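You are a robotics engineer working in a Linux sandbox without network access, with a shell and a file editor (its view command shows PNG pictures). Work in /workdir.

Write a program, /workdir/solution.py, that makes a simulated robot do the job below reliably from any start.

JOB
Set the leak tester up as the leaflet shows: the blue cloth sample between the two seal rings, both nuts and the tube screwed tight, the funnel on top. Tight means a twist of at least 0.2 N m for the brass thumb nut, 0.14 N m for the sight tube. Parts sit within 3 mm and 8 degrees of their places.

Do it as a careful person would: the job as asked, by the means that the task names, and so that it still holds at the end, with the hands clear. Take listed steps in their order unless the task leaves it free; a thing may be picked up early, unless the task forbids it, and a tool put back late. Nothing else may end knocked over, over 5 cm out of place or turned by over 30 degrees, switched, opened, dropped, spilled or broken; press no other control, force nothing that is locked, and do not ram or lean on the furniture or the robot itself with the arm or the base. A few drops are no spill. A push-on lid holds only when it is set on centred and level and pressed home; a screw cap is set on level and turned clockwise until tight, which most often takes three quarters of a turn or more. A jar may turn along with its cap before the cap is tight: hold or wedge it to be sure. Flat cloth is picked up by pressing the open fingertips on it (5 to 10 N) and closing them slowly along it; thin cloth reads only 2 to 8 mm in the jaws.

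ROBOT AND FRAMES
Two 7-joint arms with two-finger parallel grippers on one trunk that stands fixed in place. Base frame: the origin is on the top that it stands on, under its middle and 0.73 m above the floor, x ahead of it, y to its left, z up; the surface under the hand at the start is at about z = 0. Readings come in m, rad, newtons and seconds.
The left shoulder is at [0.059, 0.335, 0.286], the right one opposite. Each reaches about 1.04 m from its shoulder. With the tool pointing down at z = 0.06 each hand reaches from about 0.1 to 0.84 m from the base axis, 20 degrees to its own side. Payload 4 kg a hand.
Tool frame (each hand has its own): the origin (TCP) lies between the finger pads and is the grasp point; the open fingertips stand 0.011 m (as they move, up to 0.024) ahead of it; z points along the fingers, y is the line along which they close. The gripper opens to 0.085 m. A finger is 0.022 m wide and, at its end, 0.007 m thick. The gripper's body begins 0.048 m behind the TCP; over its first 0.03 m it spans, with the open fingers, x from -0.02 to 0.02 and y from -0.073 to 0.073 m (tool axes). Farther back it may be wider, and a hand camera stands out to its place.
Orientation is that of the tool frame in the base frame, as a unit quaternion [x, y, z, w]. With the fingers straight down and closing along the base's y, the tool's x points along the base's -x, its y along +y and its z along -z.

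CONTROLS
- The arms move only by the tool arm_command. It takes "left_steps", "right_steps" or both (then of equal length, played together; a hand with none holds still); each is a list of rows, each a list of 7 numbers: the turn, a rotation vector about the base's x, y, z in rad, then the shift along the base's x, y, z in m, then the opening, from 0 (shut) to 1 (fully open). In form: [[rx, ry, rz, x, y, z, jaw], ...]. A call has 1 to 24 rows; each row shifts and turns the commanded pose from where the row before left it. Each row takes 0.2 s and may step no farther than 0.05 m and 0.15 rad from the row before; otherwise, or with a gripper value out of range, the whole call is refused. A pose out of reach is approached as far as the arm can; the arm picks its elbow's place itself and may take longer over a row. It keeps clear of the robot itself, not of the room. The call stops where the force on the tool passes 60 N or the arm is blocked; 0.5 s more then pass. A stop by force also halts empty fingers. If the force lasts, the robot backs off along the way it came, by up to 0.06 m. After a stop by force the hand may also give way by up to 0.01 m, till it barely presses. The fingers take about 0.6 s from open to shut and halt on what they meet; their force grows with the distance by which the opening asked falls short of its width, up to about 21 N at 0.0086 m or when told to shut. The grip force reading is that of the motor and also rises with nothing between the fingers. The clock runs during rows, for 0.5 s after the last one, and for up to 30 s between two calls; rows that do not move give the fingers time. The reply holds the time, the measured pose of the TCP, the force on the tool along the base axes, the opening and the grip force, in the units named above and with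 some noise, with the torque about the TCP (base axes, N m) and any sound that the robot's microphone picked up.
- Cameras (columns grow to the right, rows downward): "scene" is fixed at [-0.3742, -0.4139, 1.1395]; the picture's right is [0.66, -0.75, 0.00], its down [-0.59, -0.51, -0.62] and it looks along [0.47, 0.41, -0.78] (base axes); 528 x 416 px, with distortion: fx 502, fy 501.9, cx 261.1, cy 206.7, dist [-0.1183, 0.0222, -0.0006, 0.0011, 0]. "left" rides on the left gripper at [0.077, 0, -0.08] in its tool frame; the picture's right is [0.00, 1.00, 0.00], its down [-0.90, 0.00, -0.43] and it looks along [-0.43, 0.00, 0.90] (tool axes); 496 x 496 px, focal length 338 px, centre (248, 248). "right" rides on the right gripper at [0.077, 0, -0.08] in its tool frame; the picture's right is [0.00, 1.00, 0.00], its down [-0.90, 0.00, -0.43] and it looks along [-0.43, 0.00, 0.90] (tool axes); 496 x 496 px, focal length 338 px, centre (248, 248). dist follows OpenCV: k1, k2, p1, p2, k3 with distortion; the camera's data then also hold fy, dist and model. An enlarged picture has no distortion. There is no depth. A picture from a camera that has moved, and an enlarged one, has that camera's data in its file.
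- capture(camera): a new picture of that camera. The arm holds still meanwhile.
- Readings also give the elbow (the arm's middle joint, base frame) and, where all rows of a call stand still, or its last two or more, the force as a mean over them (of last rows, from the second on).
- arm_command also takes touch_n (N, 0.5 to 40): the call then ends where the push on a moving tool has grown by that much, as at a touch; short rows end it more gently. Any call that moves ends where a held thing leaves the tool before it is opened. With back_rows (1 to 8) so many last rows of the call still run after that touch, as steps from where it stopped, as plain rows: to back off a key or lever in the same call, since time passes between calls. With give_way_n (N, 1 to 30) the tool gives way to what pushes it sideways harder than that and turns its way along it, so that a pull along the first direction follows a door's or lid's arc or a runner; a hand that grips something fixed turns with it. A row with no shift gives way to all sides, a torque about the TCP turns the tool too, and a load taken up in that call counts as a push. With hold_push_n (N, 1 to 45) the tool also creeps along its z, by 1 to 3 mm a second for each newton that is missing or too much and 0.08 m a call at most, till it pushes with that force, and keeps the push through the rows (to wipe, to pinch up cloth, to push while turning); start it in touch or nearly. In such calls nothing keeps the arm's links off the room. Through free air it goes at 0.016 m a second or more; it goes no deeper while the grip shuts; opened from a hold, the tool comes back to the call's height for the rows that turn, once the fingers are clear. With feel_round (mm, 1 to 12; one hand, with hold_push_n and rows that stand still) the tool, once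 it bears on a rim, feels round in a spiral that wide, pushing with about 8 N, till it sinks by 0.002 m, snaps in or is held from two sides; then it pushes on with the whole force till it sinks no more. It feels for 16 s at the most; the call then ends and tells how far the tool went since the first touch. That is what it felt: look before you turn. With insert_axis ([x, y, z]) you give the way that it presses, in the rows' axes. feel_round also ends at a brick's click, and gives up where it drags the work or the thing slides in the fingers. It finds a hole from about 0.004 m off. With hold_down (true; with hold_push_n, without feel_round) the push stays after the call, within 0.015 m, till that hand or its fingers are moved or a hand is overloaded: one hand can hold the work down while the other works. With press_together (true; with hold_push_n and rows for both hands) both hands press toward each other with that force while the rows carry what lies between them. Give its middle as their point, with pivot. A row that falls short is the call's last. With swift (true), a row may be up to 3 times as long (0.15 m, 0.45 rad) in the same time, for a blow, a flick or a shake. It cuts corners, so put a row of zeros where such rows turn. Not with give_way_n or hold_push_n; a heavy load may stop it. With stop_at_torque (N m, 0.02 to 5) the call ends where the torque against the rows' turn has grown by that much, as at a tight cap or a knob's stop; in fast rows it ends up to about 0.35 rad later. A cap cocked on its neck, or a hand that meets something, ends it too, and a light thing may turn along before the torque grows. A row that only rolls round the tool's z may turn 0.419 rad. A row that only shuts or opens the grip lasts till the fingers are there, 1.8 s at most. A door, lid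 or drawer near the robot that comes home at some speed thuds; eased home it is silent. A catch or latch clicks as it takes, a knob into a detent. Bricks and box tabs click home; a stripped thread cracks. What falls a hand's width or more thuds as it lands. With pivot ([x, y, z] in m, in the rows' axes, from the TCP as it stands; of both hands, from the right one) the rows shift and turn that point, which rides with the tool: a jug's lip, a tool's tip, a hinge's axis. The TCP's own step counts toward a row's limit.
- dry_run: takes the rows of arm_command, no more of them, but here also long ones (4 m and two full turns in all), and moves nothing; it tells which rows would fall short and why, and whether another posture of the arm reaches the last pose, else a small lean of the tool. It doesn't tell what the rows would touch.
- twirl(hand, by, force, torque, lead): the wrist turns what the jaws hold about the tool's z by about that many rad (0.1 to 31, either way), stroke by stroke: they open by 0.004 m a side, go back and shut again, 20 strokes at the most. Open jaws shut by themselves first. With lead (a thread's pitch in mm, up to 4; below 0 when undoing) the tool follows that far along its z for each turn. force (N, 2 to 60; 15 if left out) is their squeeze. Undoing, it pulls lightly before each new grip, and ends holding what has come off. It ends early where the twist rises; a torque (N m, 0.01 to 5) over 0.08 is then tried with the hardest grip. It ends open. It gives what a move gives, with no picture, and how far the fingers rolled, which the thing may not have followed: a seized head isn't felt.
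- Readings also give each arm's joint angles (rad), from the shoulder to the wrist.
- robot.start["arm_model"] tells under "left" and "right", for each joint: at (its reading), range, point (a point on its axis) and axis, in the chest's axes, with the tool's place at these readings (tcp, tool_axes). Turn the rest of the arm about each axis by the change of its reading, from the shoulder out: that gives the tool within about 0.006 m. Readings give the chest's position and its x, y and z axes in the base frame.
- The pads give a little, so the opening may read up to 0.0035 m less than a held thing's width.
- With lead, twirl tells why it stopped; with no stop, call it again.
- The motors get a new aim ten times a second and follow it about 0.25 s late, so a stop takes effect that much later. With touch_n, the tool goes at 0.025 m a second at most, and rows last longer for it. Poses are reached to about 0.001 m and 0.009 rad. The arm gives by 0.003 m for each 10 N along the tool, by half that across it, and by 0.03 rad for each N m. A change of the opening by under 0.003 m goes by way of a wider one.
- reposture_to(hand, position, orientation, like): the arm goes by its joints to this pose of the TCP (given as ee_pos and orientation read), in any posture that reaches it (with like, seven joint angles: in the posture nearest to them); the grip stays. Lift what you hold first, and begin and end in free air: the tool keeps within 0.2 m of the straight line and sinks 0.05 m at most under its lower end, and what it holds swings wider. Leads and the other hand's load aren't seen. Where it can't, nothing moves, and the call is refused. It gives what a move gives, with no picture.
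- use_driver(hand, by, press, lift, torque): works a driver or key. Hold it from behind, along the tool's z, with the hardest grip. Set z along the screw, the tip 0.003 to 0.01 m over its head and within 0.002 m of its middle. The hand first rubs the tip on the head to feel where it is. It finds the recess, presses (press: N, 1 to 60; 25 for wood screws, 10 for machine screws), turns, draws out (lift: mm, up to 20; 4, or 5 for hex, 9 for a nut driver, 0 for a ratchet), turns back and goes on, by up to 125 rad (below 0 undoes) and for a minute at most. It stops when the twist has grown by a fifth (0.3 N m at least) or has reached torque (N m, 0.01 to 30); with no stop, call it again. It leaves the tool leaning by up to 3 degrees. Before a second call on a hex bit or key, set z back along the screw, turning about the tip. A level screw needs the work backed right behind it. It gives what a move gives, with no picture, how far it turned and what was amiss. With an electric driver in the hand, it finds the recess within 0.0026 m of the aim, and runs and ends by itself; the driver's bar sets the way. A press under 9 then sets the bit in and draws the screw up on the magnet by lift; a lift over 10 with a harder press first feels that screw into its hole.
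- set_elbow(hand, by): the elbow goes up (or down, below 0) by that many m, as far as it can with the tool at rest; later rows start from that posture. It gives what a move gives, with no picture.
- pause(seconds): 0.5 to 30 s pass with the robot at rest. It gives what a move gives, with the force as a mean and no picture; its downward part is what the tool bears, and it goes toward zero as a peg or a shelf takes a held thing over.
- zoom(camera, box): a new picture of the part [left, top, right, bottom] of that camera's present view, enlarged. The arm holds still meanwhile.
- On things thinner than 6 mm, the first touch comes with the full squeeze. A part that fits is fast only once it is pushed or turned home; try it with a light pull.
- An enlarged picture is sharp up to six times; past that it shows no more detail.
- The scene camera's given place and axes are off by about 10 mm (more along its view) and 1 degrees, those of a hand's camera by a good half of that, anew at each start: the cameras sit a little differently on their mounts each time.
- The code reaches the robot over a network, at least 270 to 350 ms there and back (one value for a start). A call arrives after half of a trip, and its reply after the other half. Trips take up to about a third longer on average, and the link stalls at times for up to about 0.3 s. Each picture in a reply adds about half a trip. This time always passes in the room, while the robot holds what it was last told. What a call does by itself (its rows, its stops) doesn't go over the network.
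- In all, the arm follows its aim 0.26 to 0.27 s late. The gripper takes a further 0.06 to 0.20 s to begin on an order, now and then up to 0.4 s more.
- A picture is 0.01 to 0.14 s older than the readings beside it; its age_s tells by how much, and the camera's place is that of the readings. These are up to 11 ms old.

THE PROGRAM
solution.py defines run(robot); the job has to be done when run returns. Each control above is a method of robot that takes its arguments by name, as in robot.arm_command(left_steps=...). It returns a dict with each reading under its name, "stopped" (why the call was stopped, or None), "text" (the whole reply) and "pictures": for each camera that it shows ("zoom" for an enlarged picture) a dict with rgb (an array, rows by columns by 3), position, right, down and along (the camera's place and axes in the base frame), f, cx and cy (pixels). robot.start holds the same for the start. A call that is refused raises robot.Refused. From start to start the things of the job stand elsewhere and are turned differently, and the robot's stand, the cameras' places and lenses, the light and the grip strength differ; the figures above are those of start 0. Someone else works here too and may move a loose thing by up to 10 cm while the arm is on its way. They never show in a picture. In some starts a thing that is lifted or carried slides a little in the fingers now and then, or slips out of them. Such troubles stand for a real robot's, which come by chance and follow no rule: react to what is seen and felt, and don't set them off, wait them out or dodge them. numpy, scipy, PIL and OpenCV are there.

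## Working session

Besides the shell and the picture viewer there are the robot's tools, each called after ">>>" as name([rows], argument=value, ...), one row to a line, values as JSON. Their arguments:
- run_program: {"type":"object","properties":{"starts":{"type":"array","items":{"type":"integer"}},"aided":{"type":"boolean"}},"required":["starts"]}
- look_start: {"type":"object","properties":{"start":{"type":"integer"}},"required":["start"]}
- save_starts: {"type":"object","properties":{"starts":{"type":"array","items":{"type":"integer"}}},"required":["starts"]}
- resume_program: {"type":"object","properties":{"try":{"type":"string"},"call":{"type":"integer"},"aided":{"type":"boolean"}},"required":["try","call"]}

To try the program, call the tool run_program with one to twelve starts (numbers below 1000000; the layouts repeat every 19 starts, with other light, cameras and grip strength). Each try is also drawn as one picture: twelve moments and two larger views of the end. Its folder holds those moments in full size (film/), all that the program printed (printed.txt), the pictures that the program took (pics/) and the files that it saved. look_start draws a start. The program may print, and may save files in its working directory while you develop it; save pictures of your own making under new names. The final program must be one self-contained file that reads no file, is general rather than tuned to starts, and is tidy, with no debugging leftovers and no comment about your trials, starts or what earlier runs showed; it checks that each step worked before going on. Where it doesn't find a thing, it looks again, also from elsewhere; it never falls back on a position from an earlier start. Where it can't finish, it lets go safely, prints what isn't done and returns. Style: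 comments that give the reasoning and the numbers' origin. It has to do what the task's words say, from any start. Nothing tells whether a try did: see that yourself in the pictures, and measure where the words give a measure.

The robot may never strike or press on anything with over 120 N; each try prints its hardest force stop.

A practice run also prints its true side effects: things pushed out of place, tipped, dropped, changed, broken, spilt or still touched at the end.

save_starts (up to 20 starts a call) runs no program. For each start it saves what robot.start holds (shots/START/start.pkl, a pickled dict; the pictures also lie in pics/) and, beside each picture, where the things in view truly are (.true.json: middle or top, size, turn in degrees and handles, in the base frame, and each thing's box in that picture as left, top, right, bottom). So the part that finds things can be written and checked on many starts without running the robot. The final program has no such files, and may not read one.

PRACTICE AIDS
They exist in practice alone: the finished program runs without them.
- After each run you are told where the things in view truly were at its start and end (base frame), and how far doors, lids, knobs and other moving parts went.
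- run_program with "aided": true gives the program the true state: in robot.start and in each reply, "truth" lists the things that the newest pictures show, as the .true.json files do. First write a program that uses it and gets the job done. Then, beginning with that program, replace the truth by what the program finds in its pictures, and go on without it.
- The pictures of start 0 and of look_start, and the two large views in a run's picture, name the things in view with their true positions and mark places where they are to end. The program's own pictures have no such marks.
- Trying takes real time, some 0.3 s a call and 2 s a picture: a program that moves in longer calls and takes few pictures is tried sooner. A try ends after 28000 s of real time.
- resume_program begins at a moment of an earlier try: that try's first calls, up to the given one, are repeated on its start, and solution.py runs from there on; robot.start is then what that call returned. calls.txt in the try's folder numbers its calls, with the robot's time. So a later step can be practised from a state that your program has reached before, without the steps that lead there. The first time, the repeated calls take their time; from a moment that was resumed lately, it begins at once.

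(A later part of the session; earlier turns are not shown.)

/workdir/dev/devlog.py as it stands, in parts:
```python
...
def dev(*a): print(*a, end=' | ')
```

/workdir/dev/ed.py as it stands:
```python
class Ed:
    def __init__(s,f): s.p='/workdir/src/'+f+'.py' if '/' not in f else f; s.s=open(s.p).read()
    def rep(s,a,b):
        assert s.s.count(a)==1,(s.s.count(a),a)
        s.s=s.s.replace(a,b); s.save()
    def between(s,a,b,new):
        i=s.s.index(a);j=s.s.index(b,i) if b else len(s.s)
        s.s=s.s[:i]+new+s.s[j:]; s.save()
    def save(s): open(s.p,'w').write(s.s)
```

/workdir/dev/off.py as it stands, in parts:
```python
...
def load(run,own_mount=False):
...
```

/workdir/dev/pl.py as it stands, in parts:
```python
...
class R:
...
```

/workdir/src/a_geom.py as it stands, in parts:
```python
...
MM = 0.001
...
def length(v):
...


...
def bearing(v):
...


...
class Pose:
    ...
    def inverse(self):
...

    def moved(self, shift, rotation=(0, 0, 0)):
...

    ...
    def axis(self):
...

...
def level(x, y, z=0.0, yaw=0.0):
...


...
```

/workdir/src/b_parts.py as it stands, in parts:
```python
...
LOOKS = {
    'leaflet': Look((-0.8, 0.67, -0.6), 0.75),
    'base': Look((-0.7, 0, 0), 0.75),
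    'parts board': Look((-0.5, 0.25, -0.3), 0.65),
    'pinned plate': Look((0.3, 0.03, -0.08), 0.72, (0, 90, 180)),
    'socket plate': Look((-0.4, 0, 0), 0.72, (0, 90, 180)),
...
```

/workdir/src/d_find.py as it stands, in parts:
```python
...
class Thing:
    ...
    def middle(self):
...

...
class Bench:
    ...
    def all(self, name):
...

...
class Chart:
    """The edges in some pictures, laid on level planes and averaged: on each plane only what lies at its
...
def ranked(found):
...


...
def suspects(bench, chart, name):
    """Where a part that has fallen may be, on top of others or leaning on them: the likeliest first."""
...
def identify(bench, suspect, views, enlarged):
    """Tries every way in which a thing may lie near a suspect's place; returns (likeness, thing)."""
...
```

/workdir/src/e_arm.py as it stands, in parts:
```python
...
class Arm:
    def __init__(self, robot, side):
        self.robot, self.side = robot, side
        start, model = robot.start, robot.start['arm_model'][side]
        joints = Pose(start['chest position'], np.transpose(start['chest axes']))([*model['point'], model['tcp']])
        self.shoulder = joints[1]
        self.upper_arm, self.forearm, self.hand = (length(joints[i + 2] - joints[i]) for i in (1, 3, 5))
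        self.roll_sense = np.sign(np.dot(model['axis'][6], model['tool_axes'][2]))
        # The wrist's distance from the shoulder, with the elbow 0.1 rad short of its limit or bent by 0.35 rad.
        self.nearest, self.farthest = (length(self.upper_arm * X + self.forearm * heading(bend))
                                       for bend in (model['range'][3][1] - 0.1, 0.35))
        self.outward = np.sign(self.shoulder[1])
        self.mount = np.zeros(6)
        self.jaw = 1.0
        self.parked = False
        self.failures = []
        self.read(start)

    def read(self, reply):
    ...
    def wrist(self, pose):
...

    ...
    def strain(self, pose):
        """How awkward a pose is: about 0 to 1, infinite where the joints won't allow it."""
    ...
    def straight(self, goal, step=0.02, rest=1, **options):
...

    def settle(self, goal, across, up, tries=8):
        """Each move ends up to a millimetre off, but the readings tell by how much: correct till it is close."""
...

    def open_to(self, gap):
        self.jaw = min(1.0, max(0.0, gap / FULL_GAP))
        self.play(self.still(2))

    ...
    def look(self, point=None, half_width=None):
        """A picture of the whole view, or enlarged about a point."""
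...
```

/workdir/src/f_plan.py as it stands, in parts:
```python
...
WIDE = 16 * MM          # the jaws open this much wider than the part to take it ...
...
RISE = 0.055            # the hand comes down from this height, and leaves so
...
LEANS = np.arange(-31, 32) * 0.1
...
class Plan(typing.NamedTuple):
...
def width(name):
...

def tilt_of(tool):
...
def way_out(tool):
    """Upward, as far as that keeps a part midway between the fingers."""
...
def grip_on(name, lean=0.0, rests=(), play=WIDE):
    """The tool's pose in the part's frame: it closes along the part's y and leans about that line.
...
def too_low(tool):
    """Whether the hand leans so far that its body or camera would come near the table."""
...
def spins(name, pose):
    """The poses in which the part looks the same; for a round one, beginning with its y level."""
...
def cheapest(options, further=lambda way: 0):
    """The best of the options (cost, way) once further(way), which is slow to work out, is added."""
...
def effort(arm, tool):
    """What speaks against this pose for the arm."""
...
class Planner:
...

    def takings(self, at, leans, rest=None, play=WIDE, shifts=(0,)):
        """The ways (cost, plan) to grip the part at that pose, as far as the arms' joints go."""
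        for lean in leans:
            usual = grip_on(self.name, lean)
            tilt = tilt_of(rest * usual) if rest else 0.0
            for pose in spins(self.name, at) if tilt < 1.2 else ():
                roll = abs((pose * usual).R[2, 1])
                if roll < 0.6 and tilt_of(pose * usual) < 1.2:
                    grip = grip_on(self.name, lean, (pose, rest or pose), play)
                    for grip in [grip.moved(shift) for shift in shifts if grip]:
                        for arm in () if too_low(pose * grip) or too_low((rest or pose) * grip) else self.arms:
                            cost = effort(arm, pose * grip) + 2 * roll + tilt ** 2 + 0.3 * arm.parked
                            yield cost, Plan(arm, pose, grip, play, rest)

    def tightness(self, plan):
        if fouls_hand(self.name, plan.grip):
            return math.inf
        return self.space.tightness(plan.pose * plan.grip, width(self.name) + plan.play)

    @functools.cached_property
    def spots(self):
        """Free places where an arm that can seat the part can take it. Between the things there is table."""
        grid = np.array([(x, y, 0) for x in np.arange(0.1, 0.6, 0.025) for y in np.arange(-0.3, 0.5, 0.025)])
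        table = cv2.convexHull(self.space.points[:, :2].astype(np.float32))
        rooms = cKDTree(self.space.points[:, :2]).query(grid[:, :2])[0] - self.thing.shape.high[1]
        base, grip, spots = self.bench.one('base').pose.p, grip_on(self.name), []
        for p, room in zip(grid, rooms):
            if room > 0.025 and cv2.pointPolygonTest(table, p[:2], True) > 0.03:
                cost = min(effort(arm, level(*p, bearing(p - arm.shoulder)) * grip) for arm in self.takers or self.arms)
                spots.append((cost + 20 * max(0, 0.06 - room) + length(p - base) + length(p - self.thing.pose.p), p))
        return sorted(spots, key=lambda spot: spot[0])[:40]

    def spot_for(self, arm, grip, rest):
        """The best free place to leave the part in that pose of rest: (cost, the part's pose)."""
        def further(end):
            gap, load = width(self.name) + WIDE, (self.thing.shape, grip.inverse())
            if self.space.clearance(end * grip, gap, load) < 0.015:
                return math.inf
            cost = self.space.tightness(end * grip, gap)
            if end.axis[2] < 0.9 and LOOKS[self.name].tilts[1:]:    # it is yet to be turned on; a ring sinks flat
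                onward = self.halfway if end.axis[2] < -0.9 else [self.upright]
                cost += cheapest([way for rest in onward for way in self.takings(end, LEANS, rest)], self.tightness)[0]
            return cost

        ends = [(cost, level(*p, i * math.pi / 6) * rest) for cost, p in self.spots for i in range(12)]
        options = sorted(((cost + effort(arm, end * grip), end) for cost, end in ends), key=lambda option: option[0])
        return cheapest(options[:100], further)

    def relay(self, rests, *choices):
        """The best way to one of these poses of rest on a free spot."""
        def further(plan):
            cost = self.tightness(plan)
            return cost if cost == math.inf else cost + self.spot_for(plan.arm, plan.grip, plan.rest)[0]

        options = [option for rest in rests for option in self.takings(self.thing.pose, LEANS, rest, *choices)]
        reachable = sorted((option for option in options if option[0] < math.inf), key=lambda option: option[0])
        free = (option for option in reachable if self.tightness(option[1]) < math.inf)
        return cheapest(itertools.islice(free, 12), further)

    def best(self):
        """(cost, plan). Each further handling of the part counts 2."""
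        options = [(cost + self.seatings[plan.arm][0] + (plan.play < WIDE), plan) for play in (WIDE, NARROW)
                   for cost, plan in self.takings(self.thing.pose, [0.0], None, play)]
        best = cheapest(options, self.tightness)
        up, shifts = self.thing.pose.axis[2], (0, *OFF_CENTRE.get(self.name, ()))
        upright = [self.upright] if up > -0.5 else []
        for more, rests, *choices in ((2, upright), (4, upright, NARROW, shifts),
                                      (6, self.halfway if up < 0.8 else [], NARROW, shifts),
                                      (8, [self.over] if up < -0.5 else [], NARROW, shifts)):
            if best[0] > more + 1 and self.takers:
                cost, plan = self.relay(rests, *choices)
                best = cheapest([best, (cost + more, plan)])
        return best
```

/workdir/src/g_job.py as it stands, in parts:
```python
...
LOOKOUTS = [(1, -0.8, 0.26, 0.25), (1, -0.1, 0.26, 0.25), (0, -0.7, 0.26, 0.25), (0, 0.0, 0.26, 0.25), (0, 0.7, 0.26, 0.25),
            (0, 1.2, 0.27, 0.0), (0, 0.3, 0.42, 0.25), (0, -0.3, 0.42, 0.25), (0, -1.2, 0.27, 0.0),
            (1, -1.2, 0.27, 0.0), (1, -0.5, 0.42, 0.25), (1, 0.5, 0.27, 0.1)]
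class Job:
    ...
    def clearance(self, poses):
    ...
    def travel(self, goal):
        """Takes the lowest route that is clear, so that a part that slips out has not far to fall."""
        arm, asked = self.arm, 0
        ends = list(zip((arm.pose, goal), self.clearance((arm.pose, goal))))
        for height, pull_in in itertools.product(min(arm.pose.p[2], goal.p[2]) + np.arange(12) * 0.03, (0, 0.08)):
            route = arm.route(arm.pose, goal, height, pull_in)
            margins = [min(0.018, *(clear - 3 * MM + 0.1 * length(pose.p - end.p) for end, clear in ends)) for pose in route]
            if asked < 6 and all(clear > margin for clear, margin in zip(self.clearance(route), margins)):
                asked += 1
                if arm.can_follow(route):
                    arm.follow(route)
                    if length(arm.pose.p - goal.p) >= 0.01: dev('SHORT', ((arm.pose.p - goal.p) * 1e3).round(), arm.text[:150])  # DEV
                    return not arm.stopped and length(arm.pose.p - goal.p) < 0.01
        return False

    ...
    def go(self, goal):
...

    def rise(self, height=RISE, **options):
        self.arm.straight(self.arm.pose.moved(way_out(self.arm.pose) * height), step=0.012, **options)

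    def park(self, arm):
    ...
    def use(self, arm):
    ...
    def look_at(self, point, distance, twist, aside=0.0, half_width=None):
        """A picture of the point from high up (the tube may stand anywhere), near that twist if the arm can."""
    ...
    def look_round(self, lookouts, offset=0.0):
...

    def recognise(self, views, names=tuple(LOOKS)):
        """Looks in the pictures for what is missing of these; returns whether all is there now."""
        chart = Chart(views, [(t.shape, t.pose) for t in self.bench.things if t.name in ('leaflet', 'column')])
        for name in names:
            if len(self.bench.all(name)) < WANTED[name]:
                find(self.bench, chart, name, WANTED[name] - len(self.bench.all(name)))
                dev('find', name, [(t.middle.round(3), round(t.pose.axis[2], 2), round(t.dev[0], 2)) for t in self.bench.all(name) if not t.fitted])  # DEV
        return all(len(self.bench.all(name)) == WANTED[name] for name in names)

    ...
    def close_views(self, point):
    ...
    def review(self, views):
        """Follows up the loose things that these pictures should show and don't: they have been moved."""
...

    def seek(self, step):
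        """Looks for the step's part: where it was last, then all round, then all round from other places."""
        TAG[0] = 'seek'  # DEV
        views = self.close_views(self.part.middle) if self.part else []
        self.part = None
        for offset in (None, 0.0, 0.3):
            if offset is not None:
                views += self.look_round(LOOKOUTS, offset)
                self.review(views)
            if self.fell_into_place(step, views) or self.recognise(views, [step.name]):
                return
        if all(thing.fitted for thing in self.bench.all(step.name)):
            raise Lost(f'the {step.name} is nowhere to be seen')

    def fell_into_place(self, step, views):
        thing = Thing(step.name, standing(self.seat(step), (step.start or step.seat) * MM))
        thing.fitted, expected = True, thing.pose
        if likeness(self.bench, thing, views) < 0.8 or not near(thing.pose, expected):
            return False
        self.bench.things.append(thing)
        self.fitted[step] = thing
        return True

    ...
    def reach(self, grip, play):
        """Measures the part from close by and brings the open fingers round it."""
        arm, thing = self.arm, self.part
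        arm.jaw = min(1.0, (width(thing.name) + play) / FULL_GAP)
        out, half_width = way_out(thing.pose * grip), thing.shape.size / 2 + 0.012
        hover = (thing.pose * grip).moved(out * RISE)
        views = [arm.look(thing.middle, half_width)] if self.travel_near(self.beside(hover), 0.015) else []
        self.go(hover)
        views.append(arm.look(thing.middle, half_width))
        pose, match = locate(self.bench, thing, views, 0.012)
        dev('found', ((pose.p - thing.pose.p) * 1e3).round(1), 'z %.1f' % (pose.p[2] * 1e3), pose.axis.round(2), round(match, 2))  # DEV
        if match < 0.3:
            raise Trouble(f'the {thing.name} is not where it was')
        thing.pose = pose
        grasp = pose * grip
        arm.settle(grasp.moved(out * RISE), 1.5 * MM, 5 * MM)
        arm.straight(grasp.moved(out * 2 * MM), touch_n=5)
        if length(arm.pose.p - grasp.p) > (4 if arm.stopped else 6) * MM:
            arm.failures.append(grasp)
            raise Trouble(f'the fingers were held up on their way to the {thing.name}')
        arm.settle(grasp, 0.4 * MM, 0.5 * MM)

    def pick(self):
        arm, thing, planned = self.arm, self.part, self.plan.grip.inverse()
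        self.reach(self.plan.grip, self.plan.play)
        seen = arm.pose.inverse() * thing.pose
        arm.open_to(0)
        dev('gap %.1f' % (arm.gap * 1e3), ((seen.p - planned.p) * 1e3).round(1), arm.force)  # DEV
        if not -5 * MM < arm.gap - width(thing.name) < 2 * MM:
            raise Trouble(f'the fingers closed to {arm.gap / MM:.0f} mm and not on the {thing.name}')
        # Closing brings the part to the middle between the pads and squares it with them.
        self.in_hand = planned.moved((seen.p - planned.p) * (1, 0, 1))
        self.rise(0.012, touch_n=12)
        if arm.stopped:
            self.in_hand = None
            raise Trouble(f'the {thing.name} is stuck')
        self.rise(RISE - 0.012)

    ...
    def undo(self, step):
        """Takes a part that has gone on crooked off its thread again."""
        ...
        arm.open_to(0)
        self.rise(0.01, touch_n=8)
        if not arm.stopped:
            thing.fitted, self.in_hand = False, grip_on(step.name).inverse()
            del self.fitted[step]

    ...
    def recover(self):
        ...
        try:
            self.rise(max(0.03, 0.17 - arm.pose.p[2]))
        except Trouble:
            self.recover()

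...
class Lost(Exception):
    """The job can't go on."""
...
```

View /workdir/v/a.png

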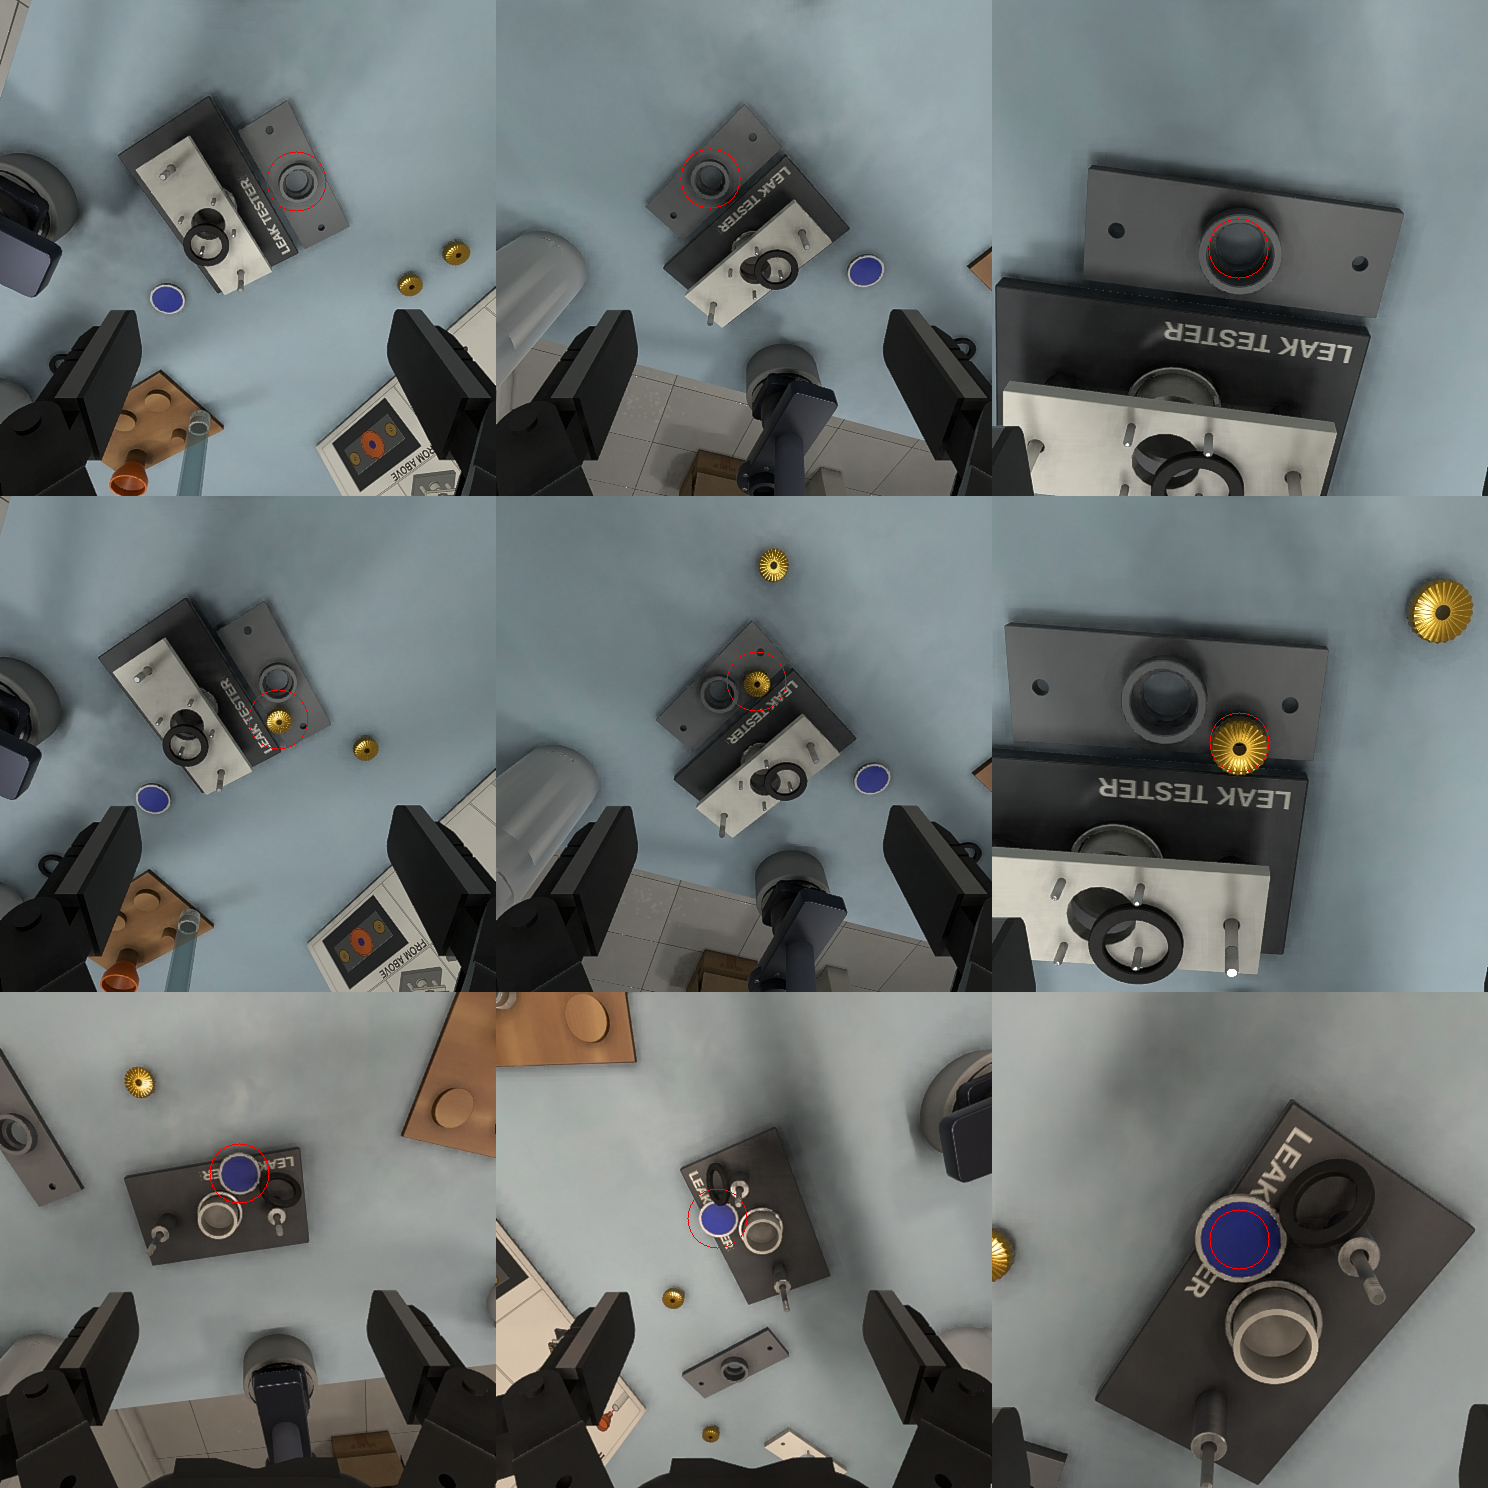

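```bash
cd /workdir && python3 - <<'E'
exec(open('dev/ed.py').read())
e=Ed('e_arm')
e.rep('''        self.roll_sense = np.sign(np.dot(model['axis'][6], model['tool_axes'][2]))
''','''        self.swivel_sense = np.sign(model['axis'][0][2])
        self.roll_sense = np.sign(np.dot(model['axis'][6], model['tool_axes'][2]))
''')
e.rep('''    def open_to(self, gap):''','''    def unwind(self):
        """With the upper arm upright, the first and third joints wind up against each other till one is at
        its stop. This sets them back and leaves the tool where it is."""
        like = [bearing(self.wrist(self.pose)) * self.swivel_sense, 0.3, 0.0, self.joints[3], 0.0, self.joints[5],
                self.twist(self.pose) * self.roll_sense]
        try:
            before = np.round(self.joints, 1)  # DEV
            self.read(self.robot.reposture_to(hand=self.side, position=self.pose.p.tolist(), like=[*map(float, like)],
                                              orientation=Rotation.from_matrix(self.pose.R).as_quat().tolist()))
            dev('unwind', before, np.round(self.joints, 1), self.stopped or '')  # DEV
        except self.robot.Refused:
            dev('unwind refused')  # DEV
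            pass    # it can go on as it is, and is tried again at the next pose

    def open_to(self, gap):''')
e=Ed('g_job')
e.rep('''        arm, asked = self.arm, 0
        ends =''','''        arm, asked = self.arm, 0
        if abs(arm.joints[2]) > 0.9 and arm.pose.p[2] > 0.28 and not self.in_hand:
            if next(self.clearance([arm.pose.moved(Z * -0.05)])) > 0.05:     # the tool may sink that far meanwhile
                arm.unwind()
        ends =''')
e.rep('''            margins = [min(0.018, *(clear - 3 * MM + 0.1 * length(pose.p - end.p) for end, clear in ends)) for pose in route]
''','''            margins = [min(0.018, *(clear - 3 * MM + 0.1 * length((pose.p - end.p)[:2]) for end, clear in ends))
                       for pose in route]
''')
e.rep('''    def rise(self, height=RISE, **options):
        self.arm.straight(self.arm.pose.moved(way_out(self.arm.pose) * height), step=0.012, **options)
''','''    def above(self, pose, least=RISE):
        """The nearest pose over this one at which the hand and its load are well clear of everything."""
        poses = [pose.moved(way_out(pose) * (least + more)) for more in np.arange(0, 0.1, 0.015)]
        clear = (p for p, room in zip(poses, self.clearance(poses)) if room > 0.01 and self.arm.strain(p) < math.inf)
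        return next(clear, poses[0])

    def rise(self, least=RISE):
        self.arm.straight(self.above(self.arm.pose, least), step=0.012)

    def sticks(self, force):
        """Lifts the part a little; returns whether it resists that with that force."""
        self.arm.straight(self.arm.pose.moved(way_out(self.arm.pose) * 0.012), touch_n=force)
        return bool(self.arm.stopped)
''')
e.rep('''        self.rise(0.012, touch_n=12)
        if arm.stopped:
''','''        if self.sticks(12):
''')
e.rep('''        self.rise(0.01, touch_n=8)
        if not arm.stopped:
''','''        if not self.sticks(8):
''')
e.rep('''        hover = (thing.pose * grip).moved(out * RISE)
''','''        hover = self.above(thing.pose * grip)
''')
e.rep('''        arm.settle(grasp.moved(out * RISE), 1.5 * MM, 5 * MM)
''','''        arm.settle(grasp.moved(out * (hover.p - grasp.p)[2] / out[2]), 1.5 * MM, 5 * MM)
''')
e.rep('''    def recognise(self, views, names=tuple(LOOKS)):
        """Looks in the pictures for what is missing of these; returns whether all is there now."""
        chart = Chart(views, [(t.shape, t.pose) for t in self.bench.things if t.name in ('leaflet', 'column')])
''','''    def chart(self, views):
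        return Chart(views, [(t.shape, t.pose) for t in self.bench.things if t.name in ('leaflet', 'column')])

    def recognise(self, views, names=tuple(LOOKS)):
        """Looks in the pictures for what is missing of these; returns whether all is there now."""
        chart = self.chart(views)
''')
e.between('''    def seek(self, step):''','''    def fell_into_place''','''    def examine(self, suspect):
        """Looks at a suspect from three sides; returns (likeness, thing) for what is there."""
        views, enlarged = [], []
        for arm in sorted(self.arms, key=lambda arm: abs(length((suspect.middle - arm.shoulder)[:2]) - 0.38) + 0.1 * arm.parked):
            for twist in (-1.2, 0.0, 1.2) if len(views) < 2 else ():
                self.use(arm)
                for view in self.look_at(suspect.middle, 0.3, twist):
                    views.append(view)
                    enlarged.append(arm.look(suspect.middle, suspect.shape.size / 2 + 0.03))
        return identify(self.bench, suspect, views, enlarged) if views else (0.0, suspect)

    def seek(self, step):
        """Looks for the step's part: where it was last, then all round, then all round from other places."""
        TAG[0] = 'seek'  # DEV
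        views = self.close_views(self.part.middle) if self.part else []
        self.part, found = None, []
        for offset, enough in ((None, 0.7), (0.0, 0.65), (0.3, 0.55))[not views:]:
            if offset is not None:
                views += self.look_round(LOOKOUTS, offset)
                self.review(views)
            if self.fell_into_place(step, views):
                return
            for suspect in suspects(self.bench, self.chart(views), step.name)[:2 if offset is None else 4]:
                if all(match < 0.85 and length((suspect.middle - thing.middle)[:2]) > 0.01 for match, thing in found):
                    found.append(self.examine(suspect))
                    dev('examined', suspect.middle.round(3), found[-1][1].middle.round(3), found[-1][1].pose.axis.round(2), round(found[-1][0], 2))  # DEV
            if found and ranked(found)[0][0] > enough:
                self.bench.things.append(ranked(found)[0][1])
                return
        if all(thing.fitted for thing in self.bench.all(step.name)):
            raise Lost(f'the {step.name} is nowhere to be seen')

''')
e.rep('''            self.rise(max(0.03, 0.17 - arm.pose.p[2]))
''','''            wound_up = abs(arm.joints[2]) > 1.5 and not self.in_hand      # it is unwound high up
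            self.rise(max(0.03, (0.3 if wound_up else 0.17) - arm.pose.p[2]))
''')
E
grep -n "rise(" src/g_job.py; python3 - <<'E'
import pickle
s=pickle.load(open('/workdir/shots/0/start.pkl','rb'))
for k in('left','right'): print(s['arm_model'][k]['axis'][0],s['arm_model'][k]['at'],s['arm_model'][k]['range'])
E
grep -h "^J" runs/015_start58/printed.txt | cut -c1-110 | sed -n 1,40p
```

```text
94:    def rise(self, least=RISE):
283:        self.rise(RISE - 0.012)
381:        self.rise()
424:            self.rise(max(RISE, (high - step.seat) * MM))
468:        self.rise()
533:            self.rise(max(0.03, (0.3 if wound_up else 0.17) - arm.pose.p[2]))
577:                self.rise()
[0.0, 0.0, -1.0] [-0.14521, 0.34715, -0.84387, 1.42227, 0.25779, 1.48597, 2.45131] [[-3.05433, 3.05433], [-2.19911, 2.19911], [-3.05433, 3.05433], [0.03491, 2.53073], [-3.05433, 3.05433], [-2.04204, 2.04204], [-3.05433, 3.05433]]
[0.0, 0.0, 1.0] [-0.07749, 0.33475, -0.7285, 1.49121, 0.22375, 1.40045, 2.48064] [[-3.05433, 3.05433], [-2.19911, 2.19911], [-3.05433, 3.05433], [0.03491, 2.53073], [-3.05433, 3.05433], [-2.04204, 2.04204], [-3.05433, 3.05433]]
J left [0.21 0.57 0.3 ] [-0.54 -0.05  0.44  1.93  0.02  1.25  0.98] [-0.02 -0.01  0.42] 
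J right [ 0.3  -0.09  0.31] [ 1.   -0.1   0.2   1.98  0.03  1.01 -0.02] [-0.02 -0.03  0.42] 
J right [ 0.4  -0.3   0.31] [ 0.73 -0.13  0.58  1.99  0.09  1.02 -0.08] [-0.04 -0.04  0.42] 
J right [ 0.22 -0.57  0.3 ] [ 0.49 -0.25  1.26  1.94  0.25  1.29  0.69] [-0.08 -0.05  0.41] 
J left [0.32 0.12 0.31] [ 0.2  -0.1  -0.43  1.96 -0.06  1.02  0.1 ] [-0.04  0.01  0.42] 
J left [0.4  0.34 0.31] [-0.12 -0.09 -0.08  1.97 -0.02  1.01  0.04] [-0.05 -0.01  0.42] 
J left [0.32 0.55 0.31] [-0.43 -0.09  0.26  1.97  0.03  1.   -0.02] [-0.04 -0.01  0.42] find base [(array([0.1
J left [0.17 0.17 0.24] [ 0.13 -0.24 -0.66  2.25 -0.17  1.09 -1.18] [-0.1   0.02  0.41] 
J left [0.16 0.   0.29] [ 0.47  0.21 -0.95  1.78  0.18  1.24 -0.85] [ 0.08 -0.04  0.41] 
J left [0.26 0.07 0.23] [-0.02  0.3  -1.16  1.96  0.31  1.07  0.34] [0.12 0.01 0.41] 
J left [0.13 0.14 0.23] [-0.48  0.4  -2.03  2.23  0.4   1.13  0.96] [0.13 0.08 0.39] calib left 8 [-6.8  1.9  
J left [0.21 0.57 0.3 ] [-2.22  0.62 -1.89  1.89  0.58  1.49  0.22] [-0.16  0.18  0.34] 
J right [ 0.26 -0.    0.24] [ 3.06 -0.75  1.61  1.8   0.56  1.28  1.05] [ 0.28 -0.01  0.31] SHORT [ 76. -46.  
J right [0.26 0.07 0.29] [ 2.05  0.44  1.44  1.75 -0.65  1.2   0.96] [-0.08  0.17  0.38] 
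J right [0.13 0.18 0.23] [ 2.01  0.71  1.08  1.39 -0.63  1.4  -0.1 ] [-0.11  0.26  0.31] 
J right [0.18 0.05 0.23] [ 2.17  0.64  1.46  1.78 -0.65  1.34 -0.83] [-0.13  0.22  0.33] calib right 7 [-5.5  
J right [ 0.32 -0.48  0.31] [ 1.44  0.19  2.22  1.95 -0.19  1.23  0.33] [0.02 0.09 0.41] 
J right [ 0.5  -0.1   0.31] [ 2.8  -0.48  1.94  1.57  0.56  1.17 -0.43] [ 0.18 -0.05  0.38] 
J right [ 0.16 -0.08  0.31] [-0.09 -0.17 -1.06  1.91 -0.16  1.31  0.27] [-0.08  0.    0.41] 
J right [ 0.21 -0.57  0.3 ] [-0.92 -0.04  0.09  1.92  0.    1.25  1.01] [-0.02  0.01  0.42] 
J left [0.16 0.08 0.31] [-0.94  0.12 -2.17  1.92  0.1   1.29 -0.06] [0.02 0.04 0.42] 
J left [0.54 0.19 0.31] [-2.14 -0.49 -1.95  1.53 -0.59  1.21  0.54] [ 0.09 -0.18  0.37] 
J left [0.53 0.48 0.31] [-2.71 -0.53 -1.85  1.52 -0.65  1.26  0.59] [ 0.19 -0.11  0.36] 
J left [0.16 0.59 0.31] [-0.86 -0.08  0.31  1.92  0.03  1.3  -0.04] [-0.03 -0.02  0.42] find parts board [(arr
J left [0.21 0.57 0.3 ] [-0.72 -0.04  0.28  1.92  0.01  1.26  1.  ] [-0.02 -0.01  0.42] 
J right [ 0.42 -0.13  0.11] [ 0.23  0.56 -0.39  1.88  0.29  0.76  0.  ] [0.22 0.05 0.36] found [-0.7  0.4  0. 
J right [0.17 0.11 0.15] [ 0.86  0.62 -0.7   1.71  0.46  0.99  0.15] [0.16 0.18 0.35] hold [0.3 0.3 0.3] 0.66 
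J right [0.17 0.11 0.06] [ 0.92  0.76 -0.61  1.81  0.6   0.77  0.04] [0.18 0.23 0.31] press 15.3 [-0.1 -1.5  4
J right [0.17 0.11 0.15] [ 0.87  0.62 -0.7   1.7   0.47  1.01  0.14] [0.16 0.19 0.34] seated [ 0.5 -0.1] 0.8 |
J right [ 0.41 -0.05  0.12] [ 0.45  0.57 -0.32  1.77  0.23  0.83 -0.35] [0.2  0.1  0.35] found [0.3 0.3 0. ] z
J right [0.22 0.08 0.16] [ 0.8   0.54 -0.58  1.73  0.35  0.98 -0.15] [0.15 0.15 0.36] hold [-1.   0.4  0.1] 0.
J right [0.23 0.08 0.16] [ 0.81  0.55 -0.56  1.71  0.34  0.99 -0.14] [0.15 0.16 0.36] seated [ 0.5 -0. ] 0.93 
J right [0.42 0.27 0.12] [ 0.95  1.19 -0.38  0.46  0.35  1.52 -0.07] [0.23 0.32 0.16] found [0.4 0.3 0. ] z 0.
J right [0.12 0.13 0.16] [ 1.06  0.6  -0.59  1.64  0.38  1.02 -0.16] [0.12 0.21 0.35] hold [-0.6  0.3  0.1] 0.
J right [0.12 0.13 0.16] [ 1.06  0.59 -0.58  1.66  0.38  0.99 -0.15] [0.12 0.2  0.35] seated [0.3 0.3] 0.83 | 
J right [0.27 0.28 0.1 ] [ 1.    1.08 -0.68  0.94  0.61  1.3   0.9 ] [0.21 0.31 0.2 ] found [-0.2 -0.5  0. ] z
J right [0.2  0.17 0.16] [ 0.85  0.77 -0.8   1.45  0.58  1.16  0.94] [0.2  0.21 0.3 ] tester [-0.1 -0.1] 0.001
J right [ 0.21 -0.57  0.3 ] [-0.96 -0.04  0.05  1.92  0.    1.25  1.  ] [-0.01  0.01  0.42] 
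J left [ 0.3  -0.14  0.11] [ 0.95  0.73 -0.24  1.47  0.2   0.96 -0.46] [ 0.17 -0.23  0.31] 
J left [ 0.25 -0.19  0.09] [ 1.08  0.8  -0.23  1.39  0.2   0.97 -0.57] [ 0.15 -0.27  0.29] found [ 0.2 -0.6  0
```

```bash
cd /workdir && export OMP_NUM_THREADS=1; (python3 dev/p2.py 2.5 11.0 11.1 12.5 58.8 17.3 > /tmp/a.txt 2>&1 &  python3 dev/p2.py 16.5 16.7 17.4 17.0 12.6 12.8 16.10 16.1 > /tmp/b.txt 2>&1; wait); cat /tmp/a.txt /tmp/b.txt
```

```text
Still running in the background as job /tmp/bash_jobs.1000/fcda88ab90db (pid 14208).
```

```bash
kill -- -$(cat /tmp/bash_jobs.1000/fcda88ab90db/pid); cd /workdir && python3 - <<'E'
exec(open('dev/ed.py').read())
e=Ed('f_plan')
e.between('''    def takings(self''','''    def tightness(self, plan)''','''    def takings(self, at, leans, rest=None, play=WIDE, shifts=(0,)):
        """The ways (cost, plan) to grip the part at that pose, as far as the table and the arms' joints go."""
        poses = [pose for pose in spins(self.name, at) if abs(pose.R[2, 1]) < 0.6]
        for lean in leans:
            usual = grip_on(self.name, lean)
            tilt = tilt_of(rest * usual) if rest else 0.0
            for pose in poses if tilt < 1.2 else ():
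                middle = tilt_of(pose * usual) < 1.2 and grip_on(self.name, lean, (pose, rest or pose), play)
                for grip in [middle.moved(shift) for shift in shifts if middle]:
                    for arm in () if too_low(pose * grip) or too_low((rest or pose) * grip) else self.arms:
                        cost = effort(arm, pose * grip) + 2 * abs(pose.R[2, 1]) + tilt ** 2 + 0.3 * arm.parked
                        yield cost, Plan(arm, pose, grip, play, rest)

''')
e.between('''    def spot_for(self''','''    def relay(self''','''    @functools.cache
    def places(self, rest):
        return [(cost, level(*p, i * math.pi / 6) * rest) for cost, p in self.spots for i in range(12)]

    @functools.cache
    def dead_end(self, pose):
        """Whether the part, left like that, could not well be turned on. A ring sinks flat by itself."""
        if pose.axis[2] > 0.9 or not LOOKS[self.name].tilts[1:]:
            return False
        onward = self.halfway if pose.axis[2] < -0.9 else [self.upright]
        ways = (way for rest in onward for way in self.takings(pose, LEANS, rest))
        return not any(cost < 4 and cost + self.tightness(plan) < 4 for cost, plan in ways)

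    def spot_for(self, arm, grip, rest):
        """The best free place to leave the part in that pose of rest: (cost, the part's pose)."""
        def tightness(end):
            gap, load = width(self.name) + WIDE, (self.thing.shape, grip.inverse())
            if self.space.clearance(end * grip, gap, load) < 0.015 or self.dead_end(end):
                return math.inf
            return self.space.tightness(end * grip, gap)

        options = [(cost + effort(arm, end * grip), end) for cost, end in self.places(rest)]
        return cheapest(sorted(options, key=lambda option: option[0])[:100], tightness)

''')
e.rep('''"""(cost, plan). Each further handling of the part counts 2."""''','''"""(cost, plan). Standing the part up counts 2 more; each handling before that, the 8 that it may cost."""''')
e.rep("(6, self.halfway if","(10, self.halfway if")
e.rep("(8, [self.over] if","(18, [self.over] if")
E
export OMP_NUM_THREADS=1; (timeout 500 python3 dev/p2.py 2.5 11.0 11.1 12.5 58.8 17.3 > /tmp/a.txt 2>&1 &  timeout 500 python3 dev/p2.py 16.5 16.7 17.4 17.0 12.6 12.8 16.10 16.1 > /tmp/b.txt 2>&1; wait); cat /tmp/a.txt /tmp/b.txt
```

```text
58.8 funnel t86 z27 l6.4/-0.7>[0]l0.0 6s
2.5 socket plate t170 z14 l13.4/-2.5nR0.1>[90]r5.3/-0.5>[0]r0.1 16s
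11.0 spacer post t90 z9 r12.9/1.7nR0.3>[90]l8.0/-1.1R0.3>[0]r0.4 18s
11.1 spacer post t90 z9 r5.5/0.8>[0]r0.1 11s
12.5 thumb nut t180 z7 r23.2/2.1n>[90]l5.7/0.7>[0]l0.0 35s
17.3 socket plate t177 z16 r12.8/-2.5n>[90]l5.3/-0.5>[0]l0.1 13s
12.6 thumb nut t46 z11 l1.0 0s
12.8 funnel t65 z34 l2.7 0s
16.1 spacer post t90 z9 r5.6/0.9>[0]r0.1 14s
16.5 seal ring t90 z35 r16.7/-2.0n>[0]r0.0 7s
16.7 thumb nut t180 z7 r20.6/2.9n>[180]l13.5/-2.4n>[90]l7.6/-1.0>[0]r0.3 30s
16.10 funnel t63 z28 r2.8 0s
17.0 seal ring t58 z35 r2.6 0s
17.4 thumb nut t167 z23 r20.9/-2.8nR-0.1>[180]r13.1/-2.4n>[90]r6.0/-1.0R0.3>[0]r0.0 39s
```

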